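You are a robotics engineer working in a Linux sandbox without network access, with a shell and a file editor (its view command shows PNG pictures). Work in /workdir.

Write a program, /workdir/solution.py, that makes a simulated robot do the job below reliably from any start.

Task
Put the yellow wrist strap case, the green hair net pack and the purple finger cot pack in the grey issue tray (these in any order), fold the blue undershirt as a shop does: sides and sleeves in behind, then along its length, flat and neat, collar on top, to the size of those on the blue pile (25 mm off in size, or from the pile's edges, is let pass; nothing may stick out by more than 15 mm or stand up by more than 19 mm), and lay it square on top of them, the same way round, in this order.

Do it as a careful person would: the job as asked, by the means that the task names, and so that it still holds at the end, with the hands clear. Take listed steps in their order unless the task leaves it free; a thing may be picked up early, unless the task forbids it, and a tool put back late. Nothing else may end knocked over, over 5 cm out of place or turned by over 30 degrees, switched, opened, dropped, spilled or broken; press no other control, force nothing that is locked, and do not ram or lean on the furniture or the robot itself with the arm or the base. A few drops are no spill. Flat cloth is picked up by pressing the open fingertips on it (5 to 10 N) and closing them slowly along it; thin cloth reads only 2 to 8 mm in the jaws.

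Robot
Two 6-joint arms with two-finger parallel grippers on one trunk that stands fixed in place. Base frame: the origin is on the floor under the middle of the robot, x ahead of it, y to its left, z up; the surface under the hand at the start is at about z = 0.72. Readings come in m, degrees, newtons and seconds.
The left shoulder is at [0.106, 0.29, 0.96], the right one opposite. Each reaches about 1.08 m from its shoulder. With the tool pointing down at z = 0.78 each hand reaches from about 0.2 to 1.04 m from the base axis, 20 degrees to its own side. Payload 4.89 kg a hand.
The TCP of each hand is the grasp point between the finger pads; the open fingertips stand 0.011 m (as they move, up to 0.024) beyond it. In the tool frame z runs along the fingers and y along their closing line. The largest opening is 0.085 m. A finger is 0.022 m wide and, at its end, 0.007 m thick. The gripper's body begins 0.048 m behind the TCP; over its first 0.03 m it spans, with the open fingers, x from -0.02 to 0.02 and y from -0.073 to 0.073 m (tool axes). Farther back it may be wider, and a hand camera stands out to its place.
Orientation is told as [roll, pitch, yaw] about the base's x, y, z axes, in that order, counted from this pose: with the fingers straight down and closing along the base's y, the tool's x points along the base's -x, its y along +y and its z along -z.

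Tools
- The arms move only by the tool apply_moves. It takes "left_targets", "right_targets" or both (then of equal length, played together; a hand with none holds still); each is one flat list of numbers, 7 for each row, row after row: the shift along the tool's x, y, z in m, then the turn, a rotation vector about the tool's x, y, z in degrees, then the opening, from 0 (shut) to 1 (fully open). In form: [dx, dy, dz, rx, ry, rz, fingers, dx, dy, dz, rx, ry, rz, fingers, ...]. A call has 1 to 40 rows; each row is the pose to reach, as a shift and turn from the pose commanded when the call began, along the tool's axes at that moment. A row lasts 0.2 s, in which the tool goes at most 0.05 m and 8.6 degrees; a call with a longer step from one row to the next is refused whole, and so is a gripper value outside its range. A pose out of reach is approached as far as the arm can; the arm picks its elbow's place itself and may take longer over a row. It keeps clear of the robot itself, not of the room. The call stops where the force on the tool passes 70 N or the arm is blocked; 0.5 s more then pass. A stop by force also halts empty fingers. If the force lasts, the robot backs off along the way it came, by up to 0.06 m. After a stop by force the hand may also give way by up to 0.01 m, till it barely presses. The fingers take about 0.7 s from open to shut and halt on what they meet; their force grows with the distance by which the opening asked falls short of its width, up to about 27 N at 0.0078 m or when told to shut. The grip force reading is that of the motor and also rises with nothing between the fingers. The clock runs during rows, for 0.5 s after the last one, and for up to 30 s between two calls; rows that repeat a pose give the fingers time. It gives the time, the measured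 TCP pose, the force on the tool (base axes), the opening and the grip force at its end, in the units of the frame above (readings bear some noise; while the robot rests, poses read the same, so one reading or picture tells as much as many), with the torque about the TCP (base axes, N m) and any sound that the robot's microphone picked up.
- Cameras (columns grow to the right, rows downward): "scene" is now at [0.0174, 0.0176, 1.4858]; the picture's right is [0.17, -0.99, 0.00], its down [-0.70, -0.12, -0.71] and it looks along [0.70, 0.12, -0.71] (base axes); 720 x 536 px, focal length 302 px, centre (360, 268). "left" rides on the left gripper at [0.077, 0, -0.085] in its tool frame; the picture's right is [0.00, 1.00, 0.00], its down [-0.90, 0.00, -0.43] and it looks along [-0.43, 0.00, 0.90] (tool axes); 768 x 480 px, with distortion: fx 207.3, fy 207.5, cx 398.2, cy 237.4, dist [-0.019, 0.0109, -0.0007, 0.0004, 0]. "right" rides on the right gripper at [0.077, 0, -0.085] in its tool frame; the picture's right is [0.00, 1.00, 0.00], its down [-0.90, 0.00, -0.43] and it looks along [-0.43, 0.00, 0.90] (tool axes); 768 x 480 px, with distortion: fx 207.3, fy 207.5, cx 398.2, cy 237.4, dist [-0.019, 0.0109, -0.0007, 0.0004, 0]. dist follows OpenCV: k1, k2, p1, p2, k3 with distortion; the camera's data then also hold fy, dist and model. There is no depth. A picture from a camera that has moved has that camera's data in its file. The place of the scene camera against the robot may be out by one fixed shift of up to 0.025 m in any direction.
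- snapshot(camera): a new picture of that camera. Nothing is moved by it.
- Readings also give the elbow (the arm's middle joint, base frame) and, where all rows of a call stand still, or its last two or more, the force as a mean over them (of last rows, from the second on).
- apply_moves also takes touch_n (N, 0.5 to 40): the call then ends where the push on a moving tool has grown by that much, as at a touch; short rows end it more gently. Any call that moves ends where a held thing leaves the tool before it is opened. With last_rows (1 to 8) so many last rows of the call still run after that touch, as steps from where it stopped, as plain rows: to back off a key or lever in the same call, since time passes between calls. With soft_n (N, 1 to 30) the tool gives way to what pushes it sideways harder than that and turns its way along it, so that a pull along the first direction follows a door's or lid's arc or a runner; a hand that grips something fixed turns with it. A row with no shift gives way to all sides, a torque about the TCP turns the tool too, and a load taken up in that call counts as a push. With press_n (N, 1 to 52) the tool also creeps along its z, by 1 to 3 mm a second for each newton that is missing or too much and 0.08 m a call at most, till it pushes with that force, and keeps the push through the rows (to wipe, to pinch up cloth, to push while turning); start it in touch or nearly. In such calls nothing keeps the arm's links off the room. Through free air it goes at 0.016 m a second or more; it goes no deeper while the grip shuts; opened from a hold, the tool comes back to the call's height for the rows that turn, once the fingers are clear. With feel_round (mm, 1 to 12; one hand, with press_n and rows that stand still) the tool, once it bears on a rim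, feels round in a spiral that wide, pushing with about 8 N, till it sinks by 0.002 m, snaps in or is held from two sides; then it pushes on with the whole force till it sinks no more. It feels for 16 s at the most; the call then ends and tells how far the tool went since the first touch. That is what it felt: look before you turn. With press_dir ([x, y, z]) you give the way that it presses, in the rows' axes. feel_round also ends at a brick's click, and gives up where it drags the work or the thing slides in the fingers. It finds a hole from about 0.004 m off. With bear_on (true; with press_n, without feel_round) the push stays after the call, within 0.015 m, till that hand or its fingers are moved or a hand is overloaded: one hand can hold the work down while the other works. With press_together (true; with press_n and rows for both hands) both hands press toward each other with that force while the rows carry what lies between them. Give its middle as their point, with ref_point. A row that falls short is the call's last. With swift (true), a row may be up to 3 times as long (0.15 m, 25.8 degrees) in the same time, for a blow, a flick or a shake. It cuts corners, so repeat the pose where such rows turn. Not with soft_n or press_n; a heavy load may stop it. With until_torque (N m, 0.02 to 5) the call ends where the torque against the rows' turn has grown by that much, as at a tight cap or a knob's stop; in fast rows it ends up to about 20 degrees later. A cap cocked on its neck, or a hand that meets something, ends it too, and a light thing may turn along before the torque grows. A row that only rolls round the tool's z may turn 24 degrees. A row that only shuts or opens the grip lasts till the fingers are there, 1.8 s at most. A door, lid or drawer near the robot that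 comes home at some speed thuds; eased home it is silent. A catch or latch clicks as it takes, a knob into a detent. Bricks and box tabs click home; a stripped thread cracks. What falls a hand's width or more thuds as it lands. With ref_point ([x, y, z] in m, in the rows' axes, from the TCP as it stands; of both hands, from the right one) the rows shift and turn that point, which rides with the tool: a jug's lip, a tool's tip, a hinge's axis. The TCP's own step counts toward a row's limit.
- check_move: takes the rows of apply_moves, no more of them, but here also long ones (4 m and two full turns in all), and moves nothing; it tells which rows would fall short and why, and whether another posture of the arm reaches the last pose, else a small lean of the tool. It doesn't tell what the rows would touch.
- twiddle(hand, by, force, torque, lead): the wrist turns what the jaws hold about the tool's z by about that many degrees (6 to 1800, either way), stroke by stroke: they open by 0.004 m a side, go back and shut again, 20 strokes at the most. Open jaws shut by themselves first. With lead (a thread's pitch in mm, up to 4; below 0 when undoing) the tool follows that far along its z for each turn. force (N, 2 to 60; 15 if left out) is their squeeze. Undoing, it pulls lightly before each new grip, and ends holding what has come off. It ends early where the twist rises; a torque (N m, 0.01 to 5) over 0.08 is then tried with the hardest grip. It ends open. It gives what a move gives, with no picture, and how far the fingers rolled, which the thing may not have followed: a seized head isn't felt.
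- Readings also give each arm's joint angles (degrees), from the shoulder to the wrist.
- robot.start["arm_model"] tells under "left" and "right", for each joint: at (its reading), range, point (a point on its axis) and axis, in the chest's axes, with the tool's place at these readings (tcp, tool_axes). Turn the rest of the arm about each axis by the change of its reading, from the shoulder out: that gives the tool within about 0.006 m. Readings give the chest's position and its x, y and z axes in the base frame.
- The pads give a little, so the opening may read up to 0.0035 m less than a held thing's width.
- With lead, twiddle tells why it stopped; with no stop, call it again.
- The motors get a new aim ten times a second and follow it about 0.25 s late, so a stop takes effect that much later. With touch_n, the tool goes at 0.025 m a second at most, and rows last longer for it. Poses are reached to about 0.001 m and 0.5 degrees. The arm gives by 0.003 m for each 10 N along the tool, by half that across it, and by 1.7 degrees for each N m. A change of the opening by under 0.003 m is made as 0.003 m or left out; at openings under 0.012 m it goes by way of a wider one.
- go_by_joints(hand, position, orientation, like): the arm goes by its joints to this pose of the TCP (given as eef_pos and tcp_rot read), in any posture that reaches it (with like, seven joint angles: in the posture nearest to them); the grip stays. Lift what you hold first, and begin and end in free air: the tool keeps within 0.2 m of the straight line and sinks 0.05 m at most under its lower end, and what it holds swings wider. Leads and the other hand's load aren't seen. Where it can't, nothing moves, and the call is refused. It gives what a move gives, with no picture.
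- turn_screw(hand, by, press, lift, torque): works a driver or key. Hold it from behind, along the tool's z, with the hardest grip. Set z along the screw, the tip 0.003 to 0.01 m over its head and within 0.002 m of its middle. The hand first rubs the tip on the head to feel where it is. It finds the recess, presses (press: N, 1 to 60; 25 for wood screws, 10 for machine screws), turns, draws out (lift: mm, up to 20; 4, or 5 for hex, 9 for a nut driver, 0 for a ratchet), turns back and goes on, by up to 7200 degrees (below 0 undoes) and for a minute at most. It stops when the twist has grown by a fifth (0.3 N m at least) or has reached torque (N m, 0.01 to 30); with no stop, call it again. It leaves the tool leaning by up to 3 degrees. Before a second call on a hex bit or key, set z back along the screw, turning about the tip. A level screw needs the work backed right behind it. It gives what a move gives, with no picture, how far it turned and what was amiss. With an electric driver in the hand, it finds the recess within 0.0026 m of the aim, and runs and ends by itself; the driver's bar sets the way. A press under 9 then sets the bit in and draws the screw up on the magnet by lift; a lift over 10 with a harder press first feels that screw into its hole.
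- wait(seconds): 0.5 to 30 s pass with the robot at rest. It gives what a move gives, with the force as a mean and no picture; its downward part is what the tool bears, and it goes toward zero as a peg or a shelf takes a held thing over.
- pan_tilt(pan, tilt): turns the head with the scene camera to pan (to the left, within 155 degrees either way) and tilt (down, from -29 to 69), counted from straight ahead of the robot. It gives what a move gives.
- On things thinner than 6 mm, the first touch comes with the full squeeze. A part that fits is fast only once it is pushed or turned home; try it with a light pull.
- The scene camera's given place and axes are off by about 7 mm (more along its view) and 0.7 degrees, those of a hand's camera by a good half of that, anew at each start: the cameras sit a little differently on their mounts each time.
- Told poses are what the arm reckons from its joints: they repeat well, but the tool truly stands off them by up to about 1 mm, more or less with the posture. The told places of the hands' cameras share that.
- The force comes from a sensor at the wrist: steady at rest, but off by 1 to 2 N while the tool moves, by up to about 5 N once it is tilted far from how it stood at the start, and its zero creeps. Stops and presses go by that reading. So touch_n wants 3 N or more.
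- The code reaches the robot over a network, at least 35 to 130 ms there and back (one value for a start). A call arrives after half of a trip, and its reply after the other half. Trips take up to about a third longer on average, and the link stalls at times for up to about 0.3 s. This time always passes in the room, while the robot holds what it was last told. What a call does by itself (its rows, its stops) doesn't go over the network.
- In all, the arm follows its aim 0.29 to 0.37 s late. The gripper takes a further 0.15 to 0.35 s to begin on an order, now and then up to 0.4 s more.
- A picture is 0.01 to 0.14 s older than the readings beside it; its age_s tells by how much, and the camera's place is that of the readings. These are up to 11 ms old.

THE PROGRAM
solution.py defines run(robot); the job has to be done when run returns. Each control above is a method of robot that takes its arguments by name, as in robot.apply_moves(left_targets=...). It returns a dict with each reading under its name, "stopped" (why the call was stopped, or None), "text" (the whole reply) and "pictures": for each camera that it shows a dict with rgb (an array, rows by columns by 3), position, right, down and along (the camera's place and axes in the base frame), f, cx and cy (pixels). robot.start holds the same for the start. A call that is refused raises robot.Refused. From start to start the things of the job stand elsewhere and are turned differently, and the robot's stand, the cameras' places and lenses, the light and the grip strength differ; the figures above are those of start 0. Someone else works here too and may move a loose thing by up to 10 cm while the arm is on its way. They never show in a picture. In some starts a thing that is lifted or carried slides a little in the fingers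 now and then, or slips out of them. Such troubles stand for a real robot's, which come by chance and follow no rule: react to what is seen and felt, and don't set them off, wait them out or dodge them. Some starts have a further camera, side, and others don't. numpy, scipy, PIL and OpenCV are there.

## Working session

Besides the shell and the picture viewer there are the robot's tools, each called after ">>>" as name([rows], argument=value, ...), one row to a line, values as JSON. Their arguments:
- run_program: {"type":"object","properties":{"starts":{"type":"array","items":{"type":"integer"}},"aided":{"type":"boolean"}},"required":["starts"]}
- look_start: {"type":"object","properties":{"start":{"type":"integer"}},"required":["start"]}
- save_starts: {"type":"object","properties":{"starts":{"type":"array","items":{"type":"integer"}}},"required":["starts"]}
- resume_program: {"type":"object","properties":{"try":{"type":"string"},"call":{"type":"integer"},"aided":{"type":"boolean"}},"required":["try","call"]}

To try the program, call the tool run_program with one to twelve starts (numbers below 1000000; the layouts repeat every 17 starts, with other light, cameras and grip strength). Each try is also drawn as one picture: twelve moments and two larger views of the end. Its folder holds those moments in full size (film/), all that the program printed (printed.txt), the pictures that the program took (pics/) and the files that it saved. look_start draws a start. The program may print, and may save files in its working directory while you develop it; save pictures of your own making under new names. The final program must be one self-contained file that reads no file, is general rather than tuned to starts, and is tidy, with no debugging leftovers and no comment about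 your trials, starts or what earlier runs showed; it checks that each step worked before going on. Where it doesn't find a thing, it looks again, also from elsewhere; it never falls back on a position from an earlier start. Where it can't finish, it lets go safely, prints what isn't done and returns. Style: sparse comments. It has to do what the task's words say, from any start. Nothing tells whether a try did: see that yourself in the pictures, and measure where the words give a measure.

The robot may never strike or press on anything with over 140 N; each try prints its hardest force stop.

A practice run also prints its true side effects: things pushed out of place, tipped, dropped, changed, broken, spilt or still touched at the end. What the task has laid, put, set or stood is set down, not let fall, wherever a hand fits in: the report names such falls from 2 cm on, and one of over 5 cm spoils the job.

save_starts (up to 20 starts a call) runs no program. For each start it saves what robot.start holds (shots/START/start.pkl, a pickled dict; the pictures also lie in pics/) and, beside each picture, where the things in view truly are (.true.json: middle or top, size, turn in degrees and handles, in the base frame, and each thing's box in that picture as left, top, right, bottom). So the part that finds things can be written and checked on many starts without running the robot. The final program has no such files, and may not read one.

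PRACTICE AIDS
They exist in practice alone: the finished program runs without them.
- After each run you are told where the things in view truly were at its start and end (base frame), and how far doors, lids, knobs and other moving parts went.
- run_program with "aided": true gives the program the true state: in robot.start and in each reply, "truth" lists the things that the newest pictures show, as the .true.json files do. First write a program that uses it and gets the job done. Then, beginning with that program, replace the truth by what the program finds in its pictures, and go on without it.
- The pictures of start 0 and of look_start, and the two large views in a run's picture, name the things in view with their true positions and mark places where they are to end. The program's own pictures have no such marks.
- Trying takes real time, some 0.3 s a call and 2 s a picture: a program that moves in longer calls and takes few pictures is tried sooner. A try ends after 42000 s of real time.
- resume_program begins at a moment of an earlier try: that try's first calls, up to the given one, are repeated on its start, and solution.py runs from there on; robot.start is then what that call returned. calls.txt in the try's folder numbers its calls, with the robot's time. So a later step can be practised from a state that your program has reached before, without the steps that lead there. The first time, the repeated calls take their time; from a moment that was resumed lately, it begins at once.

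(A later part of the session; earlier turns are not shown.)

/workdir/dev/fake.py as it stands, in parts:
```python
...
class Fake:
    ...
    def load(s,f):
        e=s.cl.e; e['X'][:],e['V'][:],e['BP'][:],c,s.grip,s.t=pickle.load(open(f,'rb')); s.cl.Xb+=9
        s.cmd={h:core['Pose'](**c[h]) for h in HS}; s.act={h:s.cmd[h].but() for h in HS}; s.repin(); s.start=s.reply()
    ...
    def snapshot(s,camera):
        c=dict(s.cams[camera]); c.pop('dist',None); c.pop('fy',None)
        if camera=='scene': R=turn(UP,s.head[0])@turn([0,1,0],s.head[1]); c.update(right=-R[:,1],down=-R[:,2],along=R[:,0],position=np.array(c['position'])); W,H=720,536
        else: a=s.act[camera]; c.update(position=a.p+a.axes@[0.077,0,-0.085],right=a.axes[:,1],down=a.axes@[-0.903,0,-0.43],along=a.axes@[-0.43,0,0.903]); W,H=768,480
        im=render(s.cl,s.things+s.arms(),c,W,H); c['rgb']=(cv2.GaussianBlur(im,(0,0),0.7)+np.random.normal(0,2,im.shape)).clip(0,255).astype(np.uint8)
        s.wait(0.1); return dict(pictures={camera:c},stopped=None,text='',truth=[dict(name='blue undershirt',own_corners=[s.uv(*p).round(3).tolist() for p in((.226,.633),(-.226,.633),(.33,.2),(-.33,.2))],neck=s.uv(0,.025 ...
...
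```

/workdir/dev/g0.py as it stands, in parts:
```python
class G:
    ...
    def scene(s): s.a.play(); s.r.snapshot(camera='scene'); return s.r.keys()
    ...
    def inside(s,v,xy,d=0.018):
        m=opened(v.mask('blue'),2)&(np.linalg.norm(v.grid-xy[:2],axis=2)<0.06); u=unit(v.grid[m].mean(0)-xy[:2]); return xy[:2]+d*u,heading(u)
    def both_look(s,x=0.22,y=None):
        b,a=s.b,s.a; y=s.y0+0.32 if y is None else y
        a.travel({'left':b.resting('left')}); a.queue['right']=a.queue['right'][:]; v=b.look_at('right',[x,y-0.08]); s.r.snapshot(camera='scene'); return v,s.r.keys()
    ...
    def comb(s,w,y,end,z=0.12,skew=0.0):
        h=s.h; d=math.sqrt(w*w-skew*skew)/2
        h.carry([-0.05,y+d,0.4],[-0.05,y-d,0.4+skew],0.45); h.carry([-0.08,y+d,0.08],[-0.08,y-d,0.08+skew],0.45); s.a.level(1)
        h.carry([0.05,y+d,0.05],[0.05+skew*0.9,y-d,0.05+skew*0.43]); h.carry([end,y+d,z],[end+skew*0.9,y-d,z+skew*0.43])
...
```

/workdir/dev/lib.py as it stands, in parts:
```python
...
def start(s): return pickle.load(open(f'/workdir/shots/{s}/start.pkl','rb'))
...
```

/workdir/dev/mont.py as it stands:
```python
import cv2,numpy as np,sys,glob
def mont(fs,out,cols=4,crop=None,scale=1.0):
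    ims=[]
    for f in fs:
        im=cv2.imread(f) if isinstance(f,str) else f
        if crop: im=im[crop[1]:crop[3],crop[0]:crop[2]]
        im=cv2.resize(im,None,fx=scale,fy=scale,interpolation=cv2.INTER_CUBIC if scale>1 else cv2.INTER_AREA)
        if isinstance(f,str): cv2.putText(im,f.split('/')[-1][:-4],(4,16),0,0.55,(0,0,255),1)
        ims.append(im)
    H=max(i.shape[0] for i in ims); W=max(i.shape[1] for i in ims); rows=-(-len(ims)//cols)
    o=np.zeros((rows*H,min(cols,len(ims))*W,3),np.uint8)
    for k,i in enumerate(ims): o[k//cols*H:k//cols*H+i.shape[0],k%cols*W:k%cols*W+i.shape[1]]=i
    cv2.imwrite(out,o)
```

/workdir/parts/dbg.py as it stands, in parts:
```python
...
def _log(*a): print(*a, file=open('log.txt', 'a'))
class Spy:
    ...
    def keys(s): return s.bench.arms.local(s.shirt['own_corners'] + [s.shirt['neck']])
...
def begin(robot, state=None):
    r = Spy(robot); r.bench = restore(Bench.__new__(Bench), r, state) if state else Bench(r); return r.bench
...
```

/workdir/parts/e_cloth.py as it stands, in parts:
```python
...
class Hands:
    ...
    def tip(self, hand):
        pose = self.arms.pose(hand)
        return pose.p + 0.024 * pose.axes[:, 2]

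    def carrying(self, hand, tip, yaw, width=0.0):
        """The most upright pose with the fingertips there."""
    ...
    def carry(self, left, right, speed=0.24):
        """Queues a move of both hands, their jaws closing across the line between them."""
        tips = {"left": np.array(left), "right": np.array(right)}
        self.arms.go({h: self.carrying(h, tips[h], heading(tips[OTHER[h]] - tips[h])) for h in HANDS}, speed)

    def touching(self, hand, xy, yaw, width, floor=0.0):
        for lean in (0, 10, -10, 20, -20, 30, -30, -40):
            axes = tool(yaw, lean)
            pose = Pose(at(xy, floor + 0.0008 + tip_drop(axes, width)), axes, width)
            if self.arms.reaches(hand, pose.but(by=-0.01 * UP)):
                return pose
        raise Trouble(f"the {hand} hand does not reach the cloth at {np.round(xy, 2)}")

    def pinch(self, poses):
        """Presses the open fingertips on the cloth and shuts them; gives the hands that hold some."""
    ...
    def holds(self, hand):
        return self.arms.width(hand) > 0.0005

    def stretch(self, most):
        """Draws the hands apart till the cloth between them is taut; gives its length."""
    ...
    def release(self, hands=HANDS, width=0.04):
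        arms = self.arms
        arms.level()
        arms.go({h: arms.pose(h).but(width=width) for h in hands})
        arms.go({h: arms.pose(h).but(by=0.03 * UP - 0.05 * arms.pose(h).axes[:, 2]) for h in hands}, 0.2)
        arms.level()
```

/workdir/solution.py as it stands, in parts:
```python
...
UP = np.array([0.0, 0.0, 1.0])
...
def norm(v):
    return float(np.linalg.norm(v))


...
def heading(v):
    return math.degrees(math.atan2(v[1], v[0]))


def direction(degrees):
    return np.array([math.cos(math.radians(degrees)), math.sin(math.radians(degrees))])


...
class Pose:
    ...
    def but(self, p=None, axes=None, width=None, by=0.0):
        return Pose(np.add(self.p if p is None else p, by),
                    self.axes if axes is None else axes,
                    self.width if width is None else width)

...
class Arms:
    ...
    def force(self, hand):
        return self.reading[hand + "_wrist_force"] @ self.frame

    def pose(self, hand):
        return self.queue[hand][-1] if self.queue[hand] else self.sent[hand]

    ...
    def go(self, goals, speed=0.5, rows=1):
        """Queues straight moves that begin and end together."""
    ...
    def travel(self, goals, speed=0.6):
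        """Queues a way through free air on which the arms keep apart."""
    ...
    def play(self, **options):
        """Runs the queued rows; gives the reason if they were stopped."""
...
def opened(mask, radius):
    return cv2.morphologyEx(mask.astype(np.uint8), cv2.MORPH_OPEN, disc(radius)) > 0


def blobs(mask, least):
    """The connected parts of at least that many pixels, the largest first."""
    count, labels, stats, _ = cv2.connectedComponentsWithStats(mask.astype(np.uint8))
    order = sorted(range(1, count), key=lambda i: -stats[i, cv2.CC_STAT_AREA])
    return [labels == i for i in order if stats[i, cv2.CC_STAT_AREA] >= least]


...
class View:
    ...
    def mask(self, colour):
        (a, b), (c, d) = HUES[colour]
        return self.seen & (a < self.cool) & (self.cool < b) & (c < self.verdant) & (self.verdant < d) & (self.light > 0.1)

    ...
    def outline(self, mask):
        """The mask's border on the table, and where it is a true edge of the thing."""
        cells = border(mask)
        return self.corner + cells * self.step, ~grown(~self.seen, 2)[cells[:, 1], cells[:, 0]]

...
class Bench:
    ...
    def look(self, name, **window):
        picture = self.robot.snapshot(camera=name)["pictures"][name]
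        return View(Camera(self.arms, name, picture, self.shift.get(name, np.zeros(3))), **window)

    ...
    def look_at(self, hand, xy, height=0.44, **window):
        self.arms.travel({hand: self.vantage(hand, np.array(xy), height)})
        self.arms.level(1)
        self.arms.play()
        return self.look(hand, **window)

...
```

```bash
cd /workdir && cat parts/d_bench.py parts/e_cloth.py
```

```text
# ---------------------------------------------------------------- the bench

class Bench:
    """Finds the table, the tray and the pile, and points the cameras."""

    def __init__(self, robot):
        self.robot, self.arms = robot, Arms(robot)
        self.shift = {h: Camera(self.arms, h, robot.start["pictures"][h]).mount_error() for h in HANDS}
        self.left_end = self.tray = self.pile = None

    def look(self, name, **window):
        picture = self.robot.snapshot(camera=name)["pictures"][name]
        return View(Camera(self.arms, name, picture, self.shift.get(name, np.zeros(3))), **window)

    def vantage(self, hand, xy, height=0.44):
        """A pose from which the hand's camera has xy in the part of its picture that is free of fingers."""
        arms = self.arms
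        for lean in (10, -5, 20, 30, 40, 50):
            for yaw in (0, arms.bearing(hand, xy)):
                axes = tool(yaw, lean)
                eye = at(xy - direction(yaw) * height * math.tan(math.radians(lean + 10)), height)
                pose = Pose(eye - axes @ [0.077, 0, -0.085], axes, JAW)
                if arms.gap({hand: pose, OTHER[hand]: arms.pose(OTHER[hand])}) > 0.03:
                    return pose
        raise Trouble(f"the {hand} camera cannot be brought to look at {np.round(xy, 2)}")

    def look_at(self, hand, xy, height=0.44, **window):
        self.arms.travel({hand: self.vantage(hand, np.array(xy), height)})
        self.arms.level(1)
        self.arms.play()
        return self.look(hand, **window)

    def resting(self, hand):
        base = self.arms.base[hand][:2]
        way = np.array([0.1, self.left_end - (0.25 if hand == "left" else 1.15)]) - base
        xy = base + unit(way) * np.clip(norm(way), 0.45, 0.55)
        return Pose(at(xy, 0.33), tool(heading(way), 10), JAW)

    def find_table(self):
        arms = self.arms
        for name in ("right", "left", "scene"):
            view = self.look(name, x=(-0.1, 1.1), y=(-0.9, 0.7))
            strength, angle, depth = find_edge(view, np.arange(-70, 70, 0.5))
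            if strength > 12:
                break
        else:
            raise Trouble("the table's edge is not to be seen")
        arms.set_frame(arms.origin + at(direction(angle) * depth, 0), turn(UP, angle))
        for name in ("right", "scene", "left"):
            strength, _, offset = find_edge(self.look(name, x=(0.0, 0.6), y=(0.2, 0.9)), [-90])
            if strength > 3.5:
                self.left_end, arms.wall = -offset, 0.04 - offset
                return
        raise Trouble("the table's left end is not to be seen")

    def find_pile(self):
        arms = self.arms
        arms.travel({"left": self.resting("left")})
        for xy in ([0.3, self.left_end - 1.0], [0.4, self.left_end - 1.1], [0.35, self.left_end - 0.8]):
            pile = find_pile(self.look_at("right", xy, 0.55), 0.05)
            if pile:
                break
        else:
            raise Trouble("the pile is not to be seen")
        axes = tool(arms.bearing("right", pile.xy))
        arms.travel({"right": Pose(at(pile.point(-0.05, 0), 0.12), axes, 0.03)})
        arms.play()
        arms.move("right", by=-0.09 * UP, speed=0.2)
        arms.play(touch_n=3)
        height = arms.measured("right").p[2] - tip_drop(axes, 0.03)
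        arms.move("right", by=0.06 * UP)
        for eye_height in (0.44, 0.55):
            self.pile = find_pile(self.look_at("right", pile.xy + [0.06, 0], eye_height), height)
            if self.pile:
                return
        raise Trouble("the pile cannot be measured")


# ---------------------------------------------------------------- packs

class Packs:
    """Puts the three packs in the tray."""

    def __init__(self, bench):
        self.bench, self.arms = bench, bench.arms
        self.area = np.array([0.28, bench.left_end - 0.27])
        self.hand = min(HANDS, key=lambda h: norm(self.area - self.arms.base[h][:2]))
        self.found = {}

    def take_stock(self):
        """Finds the tray and the packs that are not in it."""
        bench, tray, stowed, self.found = self.bench, None, set(), {}
        for offset, height in (([0, 0], 0.46), ([0.15, 0], 0.36), ([-0.1, 0], 0.33), ([0.05, -0.15], 0.4)):
            view = bench.look_at(self.hand, self.area + offset, height, y=(bench.left_end - 0.8, bench.left_end))
            tray = find_tray(view) or tray
            for colour in set(PACKS) - stowed:
                if tray and (view.mask(colour) & (tray.outside(view.before(view.grid, 0.03)) < -0.008)).sum() > 60:
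                    stowed.add(colour)
                pack = find_pack(view, colour)
                if pack and tray and tray.outside(pack.corners()).max() > 0.01:
                    self.found[colour] = pack
            missing = [colour + " pack" for colour in PACKS if colour not in stowed | set(self.found)]
            if not missing:
                bench.tray = tray
                return
        raise Trouble("not to be seen: " + (", ".join(missing) if tray else "the tray"))

    def stow(self):
        bench, other = self.bench, OTHER[self.hand]
        self.arms.travel({other: bench.vantage(other, self.area - [0, 0.45]) if other == "right" else bench.resting(other)})
        for _ in range(9):
            self.take_stock()
            xy = bench.tray.xy
            bench.tray = find_tray(bench.look_at(self.hand, xy, 0.3, y=xy[1] + SPAN * 0.25)) or bench.tray
            if not self.found:
                self.arms.travel({self.hand: bench.resting(self.hand)})
                return
            self.carry(max(self.found, key=lambda colour: self.room(colour)))
        raise Trouble("the packs do not stay in the tray")

    def room(self, colour):
        """Free space for the fingers beside a pack."""
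        pack = self.found[colour]
        others = [box for name, box in self.found.items() if name != colour]
        sides = [pack.point(a, b) for a in SPAN * 0.015 for b in SPAN * pack.width / 2]
        return min(np.abs(box.outside(sides)).min() for box in others + [self.bench.tray])

    def slot(self, colour, tray):
        """Two packs lie side by side in the tray's near half, the widest one behind them."""
        far = np.sign(direction(tray.yaw) @ (tray.xy - self.arms.base[self.hand][:2]))
        along, aside = {"yellow": (0.047, 0.0), "green": (-0.049, 0.0262), "purple": (-0.049, -0.0312)}[colour]
        return tray.point(far * along, far * aside)

    @staticmethod
    def hold(xy, yaw, lean, width):
        axes = tool(yaw, lean)
        return Pose(at(xy, 0.019) - 0.012 * axes[:, 2], axes, width)

    def plan(self, colour):
        """The grip's yaw at the pack and at the tray, and its lean."""
        arms, hand, pack, tray = self.arms, self.hand, self.found[colour], self.bench.tray
        for lean in (0, 12, 22, -25, -35, -45):
            options = []
            for pick in (pack.yaw, pack.yaw + 180):
                for place in (tray.yaw, tray.yaw + 180):
                    poses = [self.hold(pack.xy, pick, lean, JAW), self.hold(self.slot(colour, tray), place, lean, JAW)]
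                    rolls = [arms.roll(hand, pose) for pose in poses]
                    if all(arms.reaches(hand, pose.but(by=UP * z)) for pose in poses for z in (-0.01, 0.1)):
                        options.append((abs(rolls[0] - rolls[1]) + abs(rolls[0]) / 2, pick, place, lean))
            if options:
                return min(options)[1:]
        raise Trouble(f"the {colour} pack or its place in the tray is out of reach")

    def pick(self, colour):
        arms, hand = self.arms, self.hand
        for _ in range(3):
            pack, (yaw, place, lean) = self.found[colour], self.plan(colour)
            pose = self.hold(pack.xy, yaw, lean, JAW)
            arms.travel({hand: pose.but(by=-0.085 * pose.axes[:, 2])})
            arms.level(1)
            arms.play()
            view = self.bench.look(hand, x=pack.xy[0] + SPAN * 0.17, y=pack.xy[1] + SPAN * 0.17, step=0.001)
            seen = find_pack(view, colour)
            if not seen:
                return None
            self.found[colour] = seen
            if norm(seen.xy - pack.xy) < 0.015 and abs(wrap(seen.yaw - yaw, 180)) < 12:
                break
        else:
            return None
        opening = min(JAW, seen.width + 2 * np.clip(self.room(colour) - 0.014, 0.005, 0.012))
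        pose = self.hold(seen.xy, yaw + wrap(seen.yaw - yaw, 180), lean, opening)
        arms.go({hand: pose.but(by=0.028 * UP)}, 0.2, rows=3)
        arms.play()
        arms.go({hand: pose}, 0.2)
        if not arms.play(touch_n=6):
            arms.move(hand, width=seen.width - 0.008)
            arms.move(hand, rows=1)
            arms.play()
            if self.holding():
                return place, lean
        self.let_go(opening)
        return None

    def holding(self):
        return self.arms.width(self.hand) > self.arms.pose(self.hand).width + 0.0015

    def let_go(self, opening):
        self.arms.move(self.hand, width=opening)
        self.arms.move(self.hand, rows=1)
        self.arms.move(self.hand, by=0.06 * UP, speed=0.15)
        self.arms.play()

    def carry(self, colour):
        arms, hand, bench = self.arms, self.hand, self.bench
        grip = self.pick(colour)
        if not grip:
            return
        origin, opening = arms.pose(hand), arms.width(hand) + 0.007
        goal = self.hold(self.slot(colour, bench.tray), *grip, origin.width).but(by=TRAY_FLOOR * UP)
        arms.move(hand, by=0.046 * UP, speed=0.15)
        for place in (goal, origin):
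            arms.move(hand, rows=1)
            arms.go({hand: place.but(at(place.p, origin.p[2] + 0.046))}, 0.24)
            arms.play()
            if not self.holding():
                break
            if place is goal and self.tray_moved():
                continue
            arms.go({hand: place.but(by=0.005 * UP)}, 0.2)
            if not arms.play(touch_n=3):
                arms.go({hand: place})
                break
            if place is origin or arms.pose(hand).p[2] < place.p[2] + 0.02:
                arms.move(hand, by=-0.003 * UP)
                break
            arms.move(hand, at(place.p, origin.p[2] + 0.046))
        self.let_go(opening)

    def tray_moved(self):
        """Whether the other hand's camera sees bare table where the tray's floor should be."""
        tray = self.bench.tray
        view = self.bench.look(OTHER[self.hand], y=(tray.xy[1] - 0.6, tray.xy[1] + 0.2))
        bare = opened(view.seen & (view.light > 0.8), 10)
        return (bare & (tray.outside(view.grid) < -0.005)).sum() * view.step ** 2 > 0.0015


# ---------------------------------------------------------------- handling cloth

class Hands:
    """Pinches, carries and lets go of cloth. Points are those of the fingertips."""

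    def __init__(self, bench):
        self.bench, self.arms = bench, bench.arms

    def tip(self, hand):
        pose = self.arms.pose(hand)
        return pose.p + 0.024 * pose.axes[:, 2]

    def carrying(self, hand, tip, yaw, width=0.0):
        """The most upright pose with the fingertips there."""
        outward = at(direction(self.arms.bearing(hand, tip)), 0)
        for lean in range(0, 91, 6):
            axes = turn(np.cross(outward, UP), lean) @ tool(yaw)
            pose = Pose(tip - 0.024 * axes[:, 2], axes, width)
            if self.arms.reaches(hand, pose.but(by=0.015 * outward)):
                return pose
        raise Trouble(f"the {hand} hand does not reach {np.round(tip, 2)}")

    def carry(self, left, right, speed=0.24):
        """Queues a move of both hands, their jaws closing across the line between them."""
        tips = {"left": np.array(left), "right": np.array(right)}
        self.arms.go({h: self.carrying(h, tips[h], heading(tips[OTHER[h]] - tips[h])) for h in HANDS}, speed)

    def touching(self, hand, xy, yaw, width, floor=0.0):
        for lean in (0, 10, -10, 20, -20, 30, -30, -40):
            axes = tool(yaw, lean)
            pose = Pose(at(xy, floor + 0.0008 + tip_drop(axes, width)), axes, width)
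            if self.arms.reaches(hand, pose.but(by=-0.01 * UP)):
                return pose
        raise Trouble(f"the {hand} hand does not reach the cloth at {np.round(xy, 2)}")

    def pinch(self, poses):
        """Presses the open fingertips on the cloth and shuts them; gives the hands that hold some."""
        arms = self.arms
        arms.travel({h: pose.but(by=0.07 * UP) for h, pose in poses.items()})
        arms.go({h: pose.but(by=0.008 * UP) for h, pose in poses.items()}, 0.16)
        arms.go(poses)
        arms.play()
        for hand in poses:
            arms.move(hand, width=0.0, by=0.001 * UP)
        arms.play()
        return [h for h in poses if self.holds(h)]

    def holds(self, hand):
        return self.arms.width(hand) > 0.0005

    def stretch(self, most):
        """Draws the hands apart till the cloth between them is taut; gives its length."""
        line = self.tip("left") - self.tip("right")
        self.arms.play()
        step = unit(line) * (most - norm(line)) / 2
        self.arms.go({h: self.arms.pose(h).but(by=step * SIDE[h]) for h in HANDS}, 0.2)
        self.arms.play(touch_n=3)
        return norm(self.tip("left") - self.tip("right"))

    def release(self, hands=HANDS, width=0.04):
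        arms = self.arms
        arms.level()
        arms.go({h: arms.pose(h).but(width=width) for h in hands})
        arms.go({h: arms.pose(h).but(by=0.03 * UP - 0.05 * arms.pose(h).axes[:, 2]) for h in hands}, 0.2)
        arms.level()
```

```bash
cd /workdir && cat parts/dbg.py dev/f2.py dev/lib.py dev/sh.py
```

```text
import time as _time, pickle as _pickle, traceback as _tb
def _log(*a): print(*a, file=open('log.txt', 'a'))
class Spy:
    def __init__(s, robot):
        s.r = robot; s.start = robot.start; s.t0 = _time.time(); s.n = 0; s.shirt = None; s.things = {}; s.bench = None; s.Refused = robot.Refused; s.k = 0
        s.note(robot.start); print('wall', _time.strftime('%H:%M:%S'))
    def note(s, r):
        for t in r.get('truth') or []:
            s.things[t['name']] = t
            if t['name'] == 'blue undershirt': s.shirt = t
    def keys(s): return s.bench.arms.local(s.shirt['own_corners'] + [s.shirt['neck']])
    def state(s):
        b = s.bench; a = b.arms; bx = lambda q: q and [*map(float, q.xy), float(q.yaw), float(q.length), float(q.width), float(q.height)]
        return dict(origin=a.origin.tolist(), frame=a.frame.tolist(), left_end=b.left_end and float(b.left_end), tray=bx(b.tray), pile=bx(b.pile), shift={h: v.tolist() for h, v in b.shift.items()})
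    def __getattr__(s, name):
        def call(**kw):
            l = getattr(s.r, name)(**kw); s.note(l); a = s.bench.arms; s.n += name != 'snapshot'
            head = f"#{s.n} [{_time.time()-s.t0:.0f}s t={l.get('time_s')}]"
            if name == 'snapshot':
                s.k += 1; p = dict(l['pictures'][kw['camera']]); cv2.imwrite(f'v{s.k:03d}.png', np.array(p.pop('rgb'))[..., ::-1])
                _pickle.dump(dict(pic=p, name=kw['camera'], reading={k: v for k, v in a.reading.items() if k != 'pictures'}, truth=l.get('truth'), **s.state()), open(f'v{s.k:03d}.pkl', 'wb'))
                t = [t for t in l.get('truth') or [] if t['name'] == 'blue undershirt']
                _log(f'  snap v{s.k:03d}', kw['camera'], *([np.round(s.keys(), 3).tolist(), 'top', t[0]['top_z']] if t else []))
            else:
                hs = [h for h in HANDS if h + '_targets' in kw]
                _log(head, name if name != 'apply_moves' else len(kw[hs[0] + '_targets']) // 7, *[f'{k}={v}' for k, v in kw.items() if 'targets' not in k and k != 'swift'],
                      *[f"|{h[0]} {np.round(a.local(l[h+'_eef_pos']),3).tolist()} F{np.round(l[h+'_wrist_force'] @ a.frame, 1).tolist()} w{l[h+'_gripper_width']}".replace(', ', ',') for h in hs], ('STOP ' + l['stopped'][10:70]) if l['stopped'] else '')
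            return l
        return call
def restore(b, robot, d):
    b.robot, b.arms = robot, Arms(robot); a = b.arms; a.set_frame(np.array(d['origin']), np.array(d['frame'])); b.left_end = d['left_end']; a.wall = (d['left_end'] or 9) + 0.01
    b.shift = {h: np.array(v) for h, v in d['shift'].items()}; b.tray, b.pile = [d[k] and Box(*d[k]) for k in ('tray', 'pile')]
    for h in HANDS:
        if a.width(h) < 0.02 and a.reading[h + '_finger_force'] > 2: a.sent[h].width = 0.0
    return b
def begin(robot, state=None):
    r = Spy(robot); r.bench = restore(Bench.__new__(Bench), r, state) if state else Bench(r); return r.bench
def logged(f):
    def run(robot):
        try: f(robot)
        except Exception: _log(_tb.format_exc()); print(_tb.format_exc()[-600:])
    return run

class G:
    def __init__(s,robot,state=None):
        s.b=begin(robot,state); s.a=s.b.arms; s.r=s.b.robot; s.h=Hands(s.b)
    def prep(s):
        b=s.b; b.find_table(); b.find_pile(); Packs(b).stow(); s.a.play(); s.r.pan_tilt(pan=0,tilt=35); _log('STATE',s.r.state())
    def scene(s): s.a.play(); s.r.snapshot(camera='scene'); return s.r.keys()
    @property
    def y0(s): return s.b.pile.corners()[:,1].max()+0.04
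    def inside(s,v,xy,d=0.018):
        m=opened(v.mask('blue'),2)&(np.linalg.norm(v.grid-xy[:2],axis=2)<0.06); u=unit(v.grid[m].mean(0)-xy[:2]); return xy[:2]+d*u,heading(u)
    def both_look(s,x=0.22,y=None):
        b,a=s.b,s.a; y=s.y0+0.32 if y is None else y
        a.travel({'left':b.resting('left')}); a.queue['right']=a.queue['right'][:]; v=b.look_at('right',[x,y-0.08]); s.r.snapshot(camera='scene'); return v,s.r.keys()
    def g1(s):
        b,a,h=s.b,s.a,s.h; v=b.look_at('right',[0.25,s.y0+0.15]); c=s.r.keys()
        xy,yaw=s.inside(v,c[3],0.008); a.travel({'right':b.resting('right')}); assert h.pinch({'left':h.touching('left',xy,yaw,0.035)})
        a.move('left',by=0.1*UP); a.go({'left':h.carrying('left',np.array([0.2,s.y0+0.14,0.76]),-60)}); a.level(2); c=s.scene(); L=0.76-c[:,2].min()
        a.go({'left':h.carrying('left',np.array([0.2,s.y0+0.17,L]),-60)},0.3); a.go({'left':h.carrying('left',np.array([0.2,s.y0+0.64,L-0.4]),-90)},0.3)
        v=b.look_at('right',[0.2,s.y0+0.12],0.36); s.r.snapshot(camera='scene'); return v
    def g2(s,v):
        b,a,h=s.b,s.a,s.h; c=s.r.keys(); xy,yaw=s.inside(v,c[1]); assert h.pinch({'right':h.touching('right',xy,90,0.035)})
        y=s.y0+0.28; h.carry([0.12,y+0.3,0.52],[0.12,y-0.3,0.52],0.45); w=h.stretch(0.74)-0.015; _log('span',w); s.scene(); return w
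    def comb(s,w,y,end,z=0.12,skew=0.0):
        h=s.h; d=math.sqrt(w*w-skew*skew)/2
        h.carry([-0.05,y+d,0.4],[-0.05,y-d,0.4+skew],0.45); h.carry([-0.08,y+d,0.08],[-0.08,y-d,0.08+skew],0.45); s.a.level(1)
        h.carry([0.05,y+d,0.05],[0.05+skew*0.9,y-d,0.05+skew*0.43]); h.carry([end,y+d,z],[end+skew*0.9,y-d,z+skew*0.43])
    def g3(s):
        b,a,h=s.b,s.a,s.h; c=s.scene(); t=h.tip('left'); a.go({'left':h.carrying('left',t*[1,1,0]+[-0.02,-0.1,0.07],-90)},0.24); h.release(['left']); v=b.look_at('left',[0.18,c[4][1]+0.05],0.36); c=s.r.keys()
        A=c[2][:2]-c[4][:2]; u=direction(heading(A)-28); xy=c[4][:2]+0.11*u+0.008*across(u); _log('shoulder',xy,norm(A))
        assert h.pinch({'left':h.touching('left',xy,heading(h.tip('right')[:2]-xy),0.035)})
        y=s.y0+0.3; h.carry(h.tip('left')+[0.05,0.05,0.25],h.tip('right')*[1,1,0]+[-0.03,0,0.3],0.4); h.carry([0.12,y+0.27,0.5],[0.12,y-0.27,0.6],0.45); w=h.stretch(0.66)-0.01; _log('span',w); s.scene(); return w
@logged
def run(robot):
    g=G(robot); g.prep(); h=g.h
    w=g.g2(g.g1()); g.comb(w,g.y0+0.28,0.44,0.16); w=g.g3(); g.comb(w,g.y0+0.3,0.36,0.07,0.11); g.scene()
    h.carry(h.tip('left')*[1,1,0]+[0,-0.005,0.045],h.tip('right')*[1,1,0]+[0,0.005,0.03]); h.release(); g.both_look()
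import glob,pickle,json,time,sys
from mont import mont
exec(''.join(open(f).read() for f in sorted(glob.glob('/workdir/parts/?_*.py'))))
def start(s): return pickle.load(open(f'/workdir/shots/{s}/start.pkl','rb'))
def truth(s): return {t['name']:t for c in ('left','right','scene') for t in json.load(open(f'/workdir/shots/{s}/pics/000_{c}.true.json'))['things']}
def R(st): return type('R',(),{'start':st})
def show(v,polys=(),label='',mask=None,scale=1,pts=()):
    im=(v.rgb*190).clip(0,255).astype(np.uint8)[...,::-1].copy(); im[~v.seen]=im[~v.seen]//2+np.uint8([0,0,50])
    if mask is not None: im[mask&grown(~mask,1)]=(0,255,255)
    im=cv2.resize(im,None,fx=scale,fy=scale,interpolation=cv2.INTER_AREA if scale<1 else cv2.INTER_CUBIC); c=lambda p:((((np.array(p)-v.corner)/v.step+0.5)*scale-0.5)*8).astype(np.int32)
    for p in polys: cv2.polylines(im,[c(p)],True,(0,0,255),1,cv2.LINE_AA,3)
    for p in pts: cv2.circle(im,tuple(c(p[:2]).tolist()),24,(0,200,0),-1,cv2.LINE_AA,3)
    im=im.transpose(1,0,2)[::-1,::-1].copy()
    for i,l in enumerate(str(label).split('\n')): cv2.putText(im,l,(4,16+16*i),0,0.5,(0,255,255),1)
    return im
exec(open('/workdir/parts/dbg.py').read())
def rundir(r): return sorted(glob.glob(f'/workdir/runs/{r}*'))[-1] if '_' not in str(r) else '/workdir/runs/'+r.replace('_','_start')
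def snaps(r): return sorted(glob.glob(rundir(r)+'/v???.pkl'))
def getcam(f):
    if isinstance(f,tuple): f=f'{rundir(f[0])}/v{f[1]:03d}.pkl'
    d=pickle.load(open(f,'rb')); b=restore(Bench.__new__(Bench),R(d['reading']),d); p=dict(d['pic'],rgb=cv2.imread(f[:-3]+'png')[...,::-1])
    c=Camera(b.arms,d['name'],p,b.shift.get(d['name'],np.zeros(3))); c.b=b; c.d=d; c.T={t['name']:t for t in d['truth'] or []}; c.tag=f.split('/')[-2].replace('start','')+' '+f[-7:-4]
    t=c.T.get('blue undershirt'); c.keys=b.arms.local(t['own_corners']+[t['neck']]) if t else []; return c
"""sh.py run[,run] [first snap] [cols] [scale]: log and pictures"""
from lib import *
import re
ims=[]; A=sys.argv[1:]+['']*4
for r in A[0].split(','):
    txt=open(rundir(r)+'/log.txt').read(); txt=txt.split('STATE')[-1].split('\n',1)[1] if 'STATE' in txt else txt
    if 'q' not in A[1]: print(re.sub(r'STOP .*','STOP',re.sub(r'\[\d+s t=([\d.]+)\]',r't\1',txt)).replace(', ',',').replace('0.','.').replace('np.float64',''))
    for k in re.findall(r'snap v(\d+)',txt):
        c=getcam((r,int(k)))
        if c.name=='scene':
            if 'h' in A[1]: continue
            u=c.project(np.array([0.2,-0.03,0.2])); f=c.picture['f']; im=cv2.getRectSubPix(cv2.resize(np.ascontiguousarray(c.picture['rgb'][...,::-1]),None,fx=400/f,fy=400/f),(500,400),tuple((u*400/f).tolist())); cv2.putText(im,c.tag,(4,16),0,0.5,(0,255,255),1)
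        else:
            if 's' in A[1]: continue
            y=c.b.pile.corners()[:,1].max(); y=y-0.15 if c.eye[1]>y+0.1 else y-0.4; v=View(c,x=(-0.12,0.68),y=(y,y+1.0)); im=show(v,[],c.tag,pts=[v.behind(p[:2],p[2]) for p in c.keys])
        ims.append(im)
mont(ims,'../v/a.png',int(A[2] or 4),scale=float(A[3] or 0.8))
```

```bash
cd /workdir/dev && python sh.py 015_21,015_1 && cat ../runs/015_start21/calls.txt | tail -30 && grep STATE ../runs/015_start21/log.txt ../runs/015_start1/log.txt; nproc; free -g
```

```text
#46 t97.0 2 |l [.099,.369,.329] F[.8,-.1,.5] w.0847 |r [.181,-.157,.369] F[-.8,-.1,-.6] w.0847 
  snap v026 right [[.101,.005,.002],[.182,-.012,.002],[.224,-.096,.001],[.138,.086,.001],[.351,-.023,.002]] top .832
#47 t10.8 11 |l [.142,.078,.028] F[-2.0,.3,14.7] w.0355 |r [.099,-.531,.329] F[-.3,-.9,-.4] w.0847 
#48 t102.2 1 |l [.143,.078,.029] F[-1.0,-.6,14.7] w.0051 
#49 t104.8 10 |l [.181,-.157,.77] F[-.2,-.4,-2.1] w.0036 |r [.1,-.531,.329] F[-.5,-.5,-.4] w.0847 
  snap v027 scene [[.14,-.152,.394],[.144,-.287,.161],[.298,-.27,.201],[.195,-.161,.752],[.226,-.141,.462]] top 1.507
#50 t109.3 18 |l [.199,.332,.222] F[.7,-.6,.0] w.0032 |r [.159,-.186,.289] F[-1.1,-.1,.5] w.0847 
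  snap v028 right [[.184,.133,.002],[.066,-.166,.002],[.263,-.203,.003],[.2,.341,.2],[.255,.121,.002]] top .932
  snap v029 scene [[.184,.133,.002],[.066,-.166,.002],[.263,-.203,.003],[.2,.341,.2],[.255,.121,.002]] top .932
#51 t111.8 8 |l [.199,.333,.223] F[.4,-.3,-.2] w.0032 |r [.084,-.16,.027] F[.4,-1.3,7.8] w.0355 
#52 t113.2 1 |r [.084,-.16,.028] F[-.1,-.7,1.8] w.0036 
#53 t116.0 7 |l [.119,.272,.543] F[.7,-.8,-.7] w.0032 |r [.12,-.327,.544] F[-.5,.6,-1.3] w.0032 
#54 t118.3 2 touch_n=3 |l [.119,.303,.543] F[.4,-2.5,-.5] w.0032 |r [.12,-.358,.544] F[.2,2.4,-.6] w.0032 STOP
span .6462016712017598
  snap v030 scene [[.083,-.043,.275],[.098,-.348,.505],[.152,-.135,.083],[.12,.312,.521],[.129,.215,.189]] top 1.255
#55 t123.0 20 |l [.441,.296,.185] F[.4,-2.0,.1] w.0032 |r [.44,-.35,.185] F[-.2,1.6,.1] w.0032 
  snap v031 scene [[.307,-.047,.008],[.418,-.342,.146],[.121,-.138,.002],[.441,.305,.163],[.234,.217,.002]] top .894
#56 t126.9 12 |l [.139,.268,.289] F[.8,.0,-.2] w.0851 |r [.44,-.35,.184] F[-.4,.0,-1.0] w.0032 
  snap v032 left [[.299,-.067,.008],[.417,-.347,.143],[.108,-.138,.001],[.41,.213,.032],[.255,.204,.002]] top .893
shoulder [.17370801 .12892234] .3722539455801644
#57 t129.0 7 |l [.174,.13,.025] F[.4,-.4,1.2] w.0348 |r [.44,-.35,.184] F[-.5,-.2,-.4] w.0032 
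#58 t13.4 1 |l [.174,.13,.026] F[.8,.3,1.5] w.0 
Traceback (most recent call last):
  File "solution.py",line 873,in run
    try: f(robot)
         ~^^^^^^^
  File "solution.py",line 911,in run
    w=g.g2(g.g1()); g.comb(w,g.y0+.28,.44,.16); w=g.g3(); g.comb(w,g.y0+.3,.36,.07,.11); g.scene()
                                                     ~~~~^^
  File "solution.py",line 906,in g3
    assert h.pinch({'left':h.touching('left',xy,heading(h.tip('right')[:2]-xy),.035)})
           ~~~~~~~^^^^^^^^^^^^^^^^^^^^^^^^^^^^^^^^^^^^^^^^^^^^^^^^^^^^^^^^^^^^^^^^^^^^^
AssertionError


#36 t76.9 2 |l [.099,.333,.33] F[-.7,.1,.1] w.0848 |r [.181,-.198,.371] F[.6,.4,-.1] w.0851 
  snap v019 right [[.178,.027,.002],[.248,-.017,.002],[.258,-.11,.001],[.242,.091,.001],[.403,-.086,.002]] top .832
#37 t8.0 11 |l [.244,.084,.028] F[-1.0,.4,8.0] w.0353 |r [.087,-.564,.33] F[.1,.2,.3] w.0851 
#38 t82.0 1 |l [.244,.084,.029] F[-.4,.4,8.2] w.005 
#39 t85.8 11 |l [.182,-.195,.768] F[-1.6,-.8,-2.4] w.0036 |r [.087,-.565,.33] F[.1,.5,.1] w.0851 
  snap v020 scene [[.198,-.172,.363],[.093,-.241,.138],[.173,-.366,.173],[.198,-.203,.756],[.271,-.193,.441]] top 1.496
#40 t91.2 18 |l [.2,.292,.246] F[-.1,-.3,-1.0] w.0036 |r [.16,-.228,.29] F[.1,.0,.3] w.0851 
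  snap v021 right [[.173,.122,.001],[.099,-.156,.002],[.244,-.247,.001],[.2,.299,.226],[.254,.077,.002]] top .954
  snap v022 scene [[.173,.122,.001],[.099,-.156,.002],[.244,-.247,.001],[.2,.299,.226],[.254,.077,.002]] top .954
#41 t93.8 8 |l [.2,.293,.246] F[-.2,-.7,-.8] w.0036 |r [.117,-.153,.028] F[-.9,-.5,9.2] w.036 
#42 t95.3 1 |r [.118,-.153,.03] F[-.4,1.2,13.0] w.0033 
#43 t97.6 7 |l [.119,.232,.544] F[-.4,-.5,-.9] w.0036 |r [.12,-.369,.544] F[.3,.8,-1.5] w.002 
#44 t10.6 2 touch_n=3 |l [.12,.282,.544] F[.1,-1.7,-.9] w.0036 |r [.12,-.418,.544] F[.1,2.3,-.9] w.002 STOP
span .6845005146531344
  snap v023 scene [[.085,-.171,.217],[.092,-.441,.417],[.152,-.269,.107],[.12,.288,.523],[.138,.089,.206]] top 1.254
#45 t105.7 20 |l [.438,.274,.184] F[-.8,-1.4,.2] w.0036 |r [.44,-.41,.184] F[.1,1.7,-.9] w.002 
  snap v024 scene [[.258,-.173,.019],[.375,-.438,.074],[.131,-.26,.003],[.44,.281,.164],[.246,.087,.002]] top .894
#46 t109.7 12 |l [.14,.137,.29] F[-.6,-.3,-.3] w.0851 |r [.44,-.41,.184] F[-.3,.9,-.4] w.002 
  snap v025 left [[.253,-.183,.019],[.372,-.439,.077],[.123,-.262,.003],[.404,.193,.028],[.259,.08,.002]] top .894
shoulder [.17979998 .00273224] .3680489097932502
#47 t111.8 6 |l [.181,.002,.024] F[.0,.0,.7] w.0347 |r [.44,-.41,.184] F[.5,.9,-.3] w.002 
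#48 t113.3 1 |l [.181,.002,.026] F[-.1,-.4,.2] w.0 
Traceback (most recent call last):
  File "solution.py",line 873,in run
    try: f(robot)
         ~^^^^^^^
  File "solution.py",line 911,in run
    w=g.g2(g.g1()); g.comb(w,g.y0+.28,.44,.16); w=g.g3(); g.comb(w,g.y0+.3,.36,.07,.11); g.scene()
                                                     ~~~~^^
  File "solution.py",line 906,in g3
    assert h.pinch({'left':h.touching('left',xy,heading(h.tip('right')[:2]-xy),.035)})
           ~~~~~~~^^^^^^^^^^^^^^^^^^^^^^^^^^^^^^^^^^^^^^^^^^^^^^^^^^^^^^^^^^^^^^^^^^^^^
AssertionError


61 83.6 s apply_moves
62 83.7 s snapshot
63 85.9 s apply_moves
64 87.9 s apply_moves
65 90.5 s apply_moves
66 90.5 s snapshot
67 92.5 s apply_moves
68 92.5 s snapshot
69 94.6 s apply_moves
70 95.8 s pan_tilt
71 97.0 s apply_moves
72 97.1 s snapshot
73 100.8 s apply_moves
74 102.2 s apply_moves
75 104.8 s apply_moves
76 104.9 s snapshot
77 109.3 s apply_moves
78 109.4 s snapshot
79 109.5 s snapshot
80 111.8 s apply_moves
81 113.2 s apply_moves
82 116.0 s apply_moves
83 118.3 s apply_moves
84 118.3 s snapshot
85 123.0 s apply_moves
86 123.0 s snapshot
87 126.9 s apply_moves
88 126.9 s snapshot
89 129.0 s apply_moves
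90 130.4 s apply_moves
../runs/015_start21/log.txt:STATE {'origin': [0.4604999999999999, 0.0, 0.72], 'frame': [[1.0, 0.0, 0.0], [0.0, 1.0, 0.0], [0.0, 0.0, 1.0]], 'left_end': 0.6195, 'tray': [0.4258053127242415, 0.3984671519875678, -33.281612396240234, 0.20211830139160158, 0.13095690917968753, 0.035], 'pile': [0.3181354675292969, -0.487712158203125, -1.7981414794921875, 0.3404409484863281, 0.27134280395507815, 0.057784048613607225], 'shift': {'left': [-0.0012000000000000001, 0.0009000000000000001, 0.006], 'right': [-0.0018, -0.0036, -0.0045000000000000005]}}
../runs/015_start1/log.txt:STATE {'origin': [0.5045, 0.0, 0.72], 'frame': [[1.0, 0.0, 0.0], [0.0, 1.0, 0.0], [0.0, 0.0, 1.0]], 'left_end': 0.5815000000000001, 'tray': [0.44680488514601713, 0.3603483727382604, -10.664710998535156, 0.2045811004638672, 0.13333061218261721, 0.035], 'pile': [0.3477944030761719, -0.523617919921875, -0.16967010498046875, 0.3375709533691406, 0.2702253112792969, 0.05738404861360727], 'shift': {'left': [0.0003, -0.0036, -0.0054], 'right': [0.003, -0.0024000000000000002, -0.0045000000000000005]}}
2
               total        used        free      shared  buff/cache   available
Mem:               3           0           3           0           0           3
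Swap:              0           0           0
```

View /workdir/v/a.png

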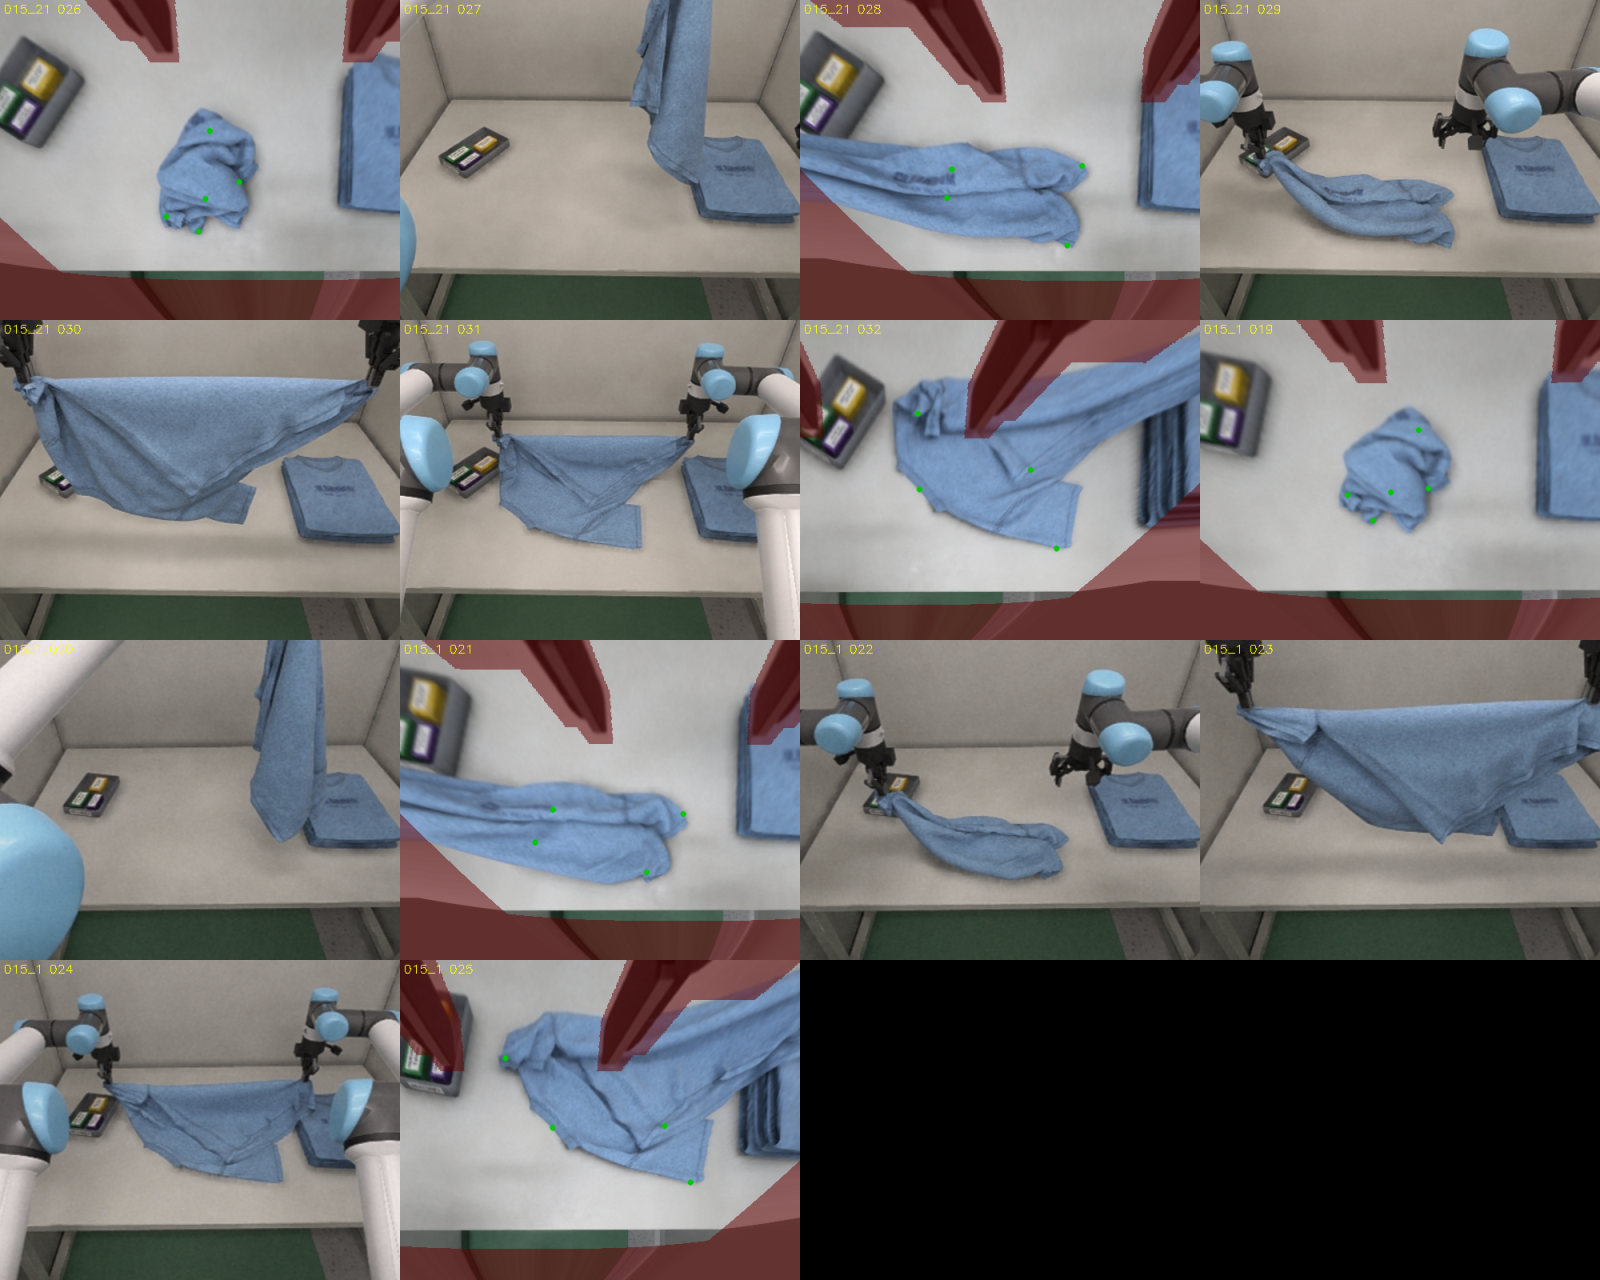

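View /workdir/start0/pics/000_scene.png

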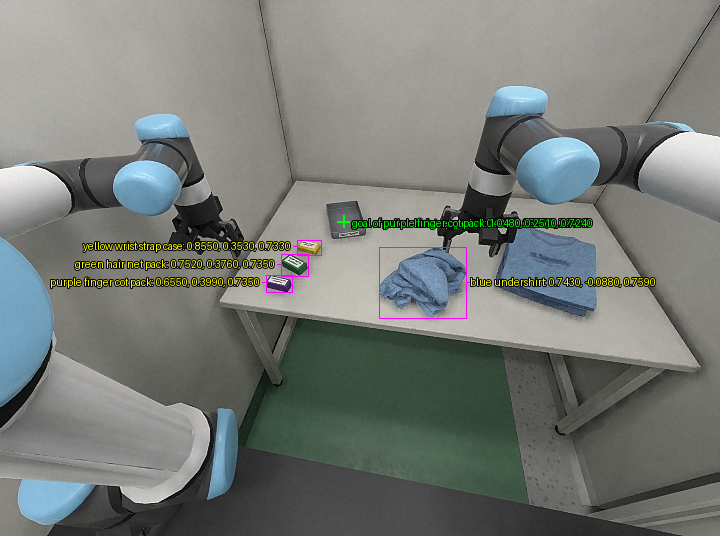

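```bash
cd /workdir && python - <<'E'
import re
s=open('parts/e_cloth.py').read()
old=s[s.index("    def pinch(self"):s.index("    def holds(")]
new='''    def pinch(self, poses):
        """Presses the open fingertips on the cloth and shuts them; gives the hands that hold some."""
        arms = self.arms
        arms.travel({h: pose.but(by=0.07 * UP) for h, pose in poses.items()})
        arms.go({h: pose.but(by=0.008 * UP) for h, pose in poses.items()}, 0.16)
        arms.go(poses)
        for _ in range(5):
            arms.play()
            missing = {h: PRESS - arms.force(h)[2] for h in poses}
            if max(missing.values()) < 3:
                break
            arms.go({h: arms.pose(h).but(by=-GIVE * missing[h] * UP) for h in poses})
        arms.go({h: arms.pose(h).but(width=0.0, by=(0.001 - GIVE * missing[h]) * UP) for h in poses})
        arms.play()
        return [h for h in poses if self.holds(h)]

'''
s=s.replace(old,new).replace("floor + 0.0008 + tip_drop","floor - 0.0005 + tip_drop").replace("class Hands:","PRESS, GIVE = 8.0, 0.0003\n\n\nclass Hands:")
open('parts/e_cloth.py','w').write(s)
s=open('parts/dbg.py').read()
s=s.replace("""def begin(robot, state=None):
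""","""def begin(robot, state=None):
    if robot.start['time_s'] > 1: state = next(STATES[round(p['f'], 3)] for p in (robot.start.get('pictures') or robot.snapshot(camera='scene')['pictures']).values())
""").replace("+ 0.01\n","+ 0.04\n")
open('parts/dbg.py','w').write(s)
E
cat > dev/states.py <<'E'
import glob,pickle,os
S={}
for r in sorted(glob.glob('/workdir/runs/*')):
    if int(r.split('/')[-1][:3])<15 or not os.path.exists(r+'/log.txt'): continue
    L=[l for l in open(r+'/log.txt') if l.startswith('STATE')]
    if not L: continue
    st=eval(L[-1][6:])
    for f in glob.glob(r+'/v???.pkl'): S[round(pickle.load(open(f,'rb'))['pic']['f'],3)]=st
print('STATES =',S)
E
cat > mk.sh <<'E'
(cat parts/?_*.py parts/dbg.py; python dev/states.py; for n in "$@"; do cat dev/$n.py; done) > solution.py; python -m py_compile solution.py
E
python dev/states.py | grep -o "[0-9.]*: {'origin" 
python - <<'E'
s=open('/workdir/dev/g0.py').read()
old=s[s.index("    def g3(s):"):]
new='''    def g3a(s):
        b,a,h=s.b,s.a,s.h; c=s.scene(); t=h.tip('left'); a.go({'left':h.carrying('left',t*[1,1,0]+[-0.02,-0.1,0.07],-90)},0.24); h.release(['left']); return b.look_at('left',[0.18,c[4][1]+0.05],0.36)
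    def onedge(s,v,xy,d):
        m=blobs(opened(v.mask('blue'),1)&(np.linalg.norm(v.grid-xy[:2],axis=2)<0.08),10)[0]; p,t=v.outline(m); q=p[np.linalg.norm(p-xy[:2],axis=1).argmin()]; return s.inside(v,q,d)[0]
    def g3(s,v):
        b,a,h=s.b,s.a,s.h; c=s.r.keys()
        A=c[2][:2]-c[4][:2]; u=direction(heading(A)-28); xy=s.onedge(v,c[4][:2]+0.11*u,0.017); _log('shoulder',xy,norm(A))
        assert h.pinch({'left':h.touching('left',xy,heading(h.tip('right')[:2]-xy),0.035)})
        y=s.y0+0.3; h.carry(h.tip('left')+[0.05,0.05,0.25],h.tip('right')*[1,1,0]+[-0.03,0,0.3],0.4); h.carry([0.12,y+0.24,0.5],[0.12,y-0.24,0.6],0.45); w=h.stretch(0.66)-0.01; _log('span',w); s.scene(); return w
'''
open('/workdir/dev/g0.py','w').write(s.replace(old,new))
E
cat > dev/f3.py <<'E'
@logged
def run(robot):
    g=G(robot); h=g.h
    w=g.g3(g.b.look('left')); g.comb(w,g.y0+0.3,0.36,0.07,0.11); g.scene()
    h.carry(h.tip('left')*[1,1,0]+[0,-0.005,0.045],h.tip('right')*[1,1,0]+[0,0.005,0.03]); h.release(); g.both_look()
E
sh mk.sh g0 f3; tail -5 runs/015_start1/calls.txt; sed -i "s/.replace('0.','.')/.replace('[0.','[.').replace(',0.',',.').replace('-0.','-.')/" dev/sh.py
```

```text
207.3: {'origin
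284.9: {'origin
344.3: {'origin
69 105.7 s snapshot
70 109.7 s apply_moves
71 109.7 s snapshot
72 111.8 s apply_moves
73 113.3 s apply_moves
```

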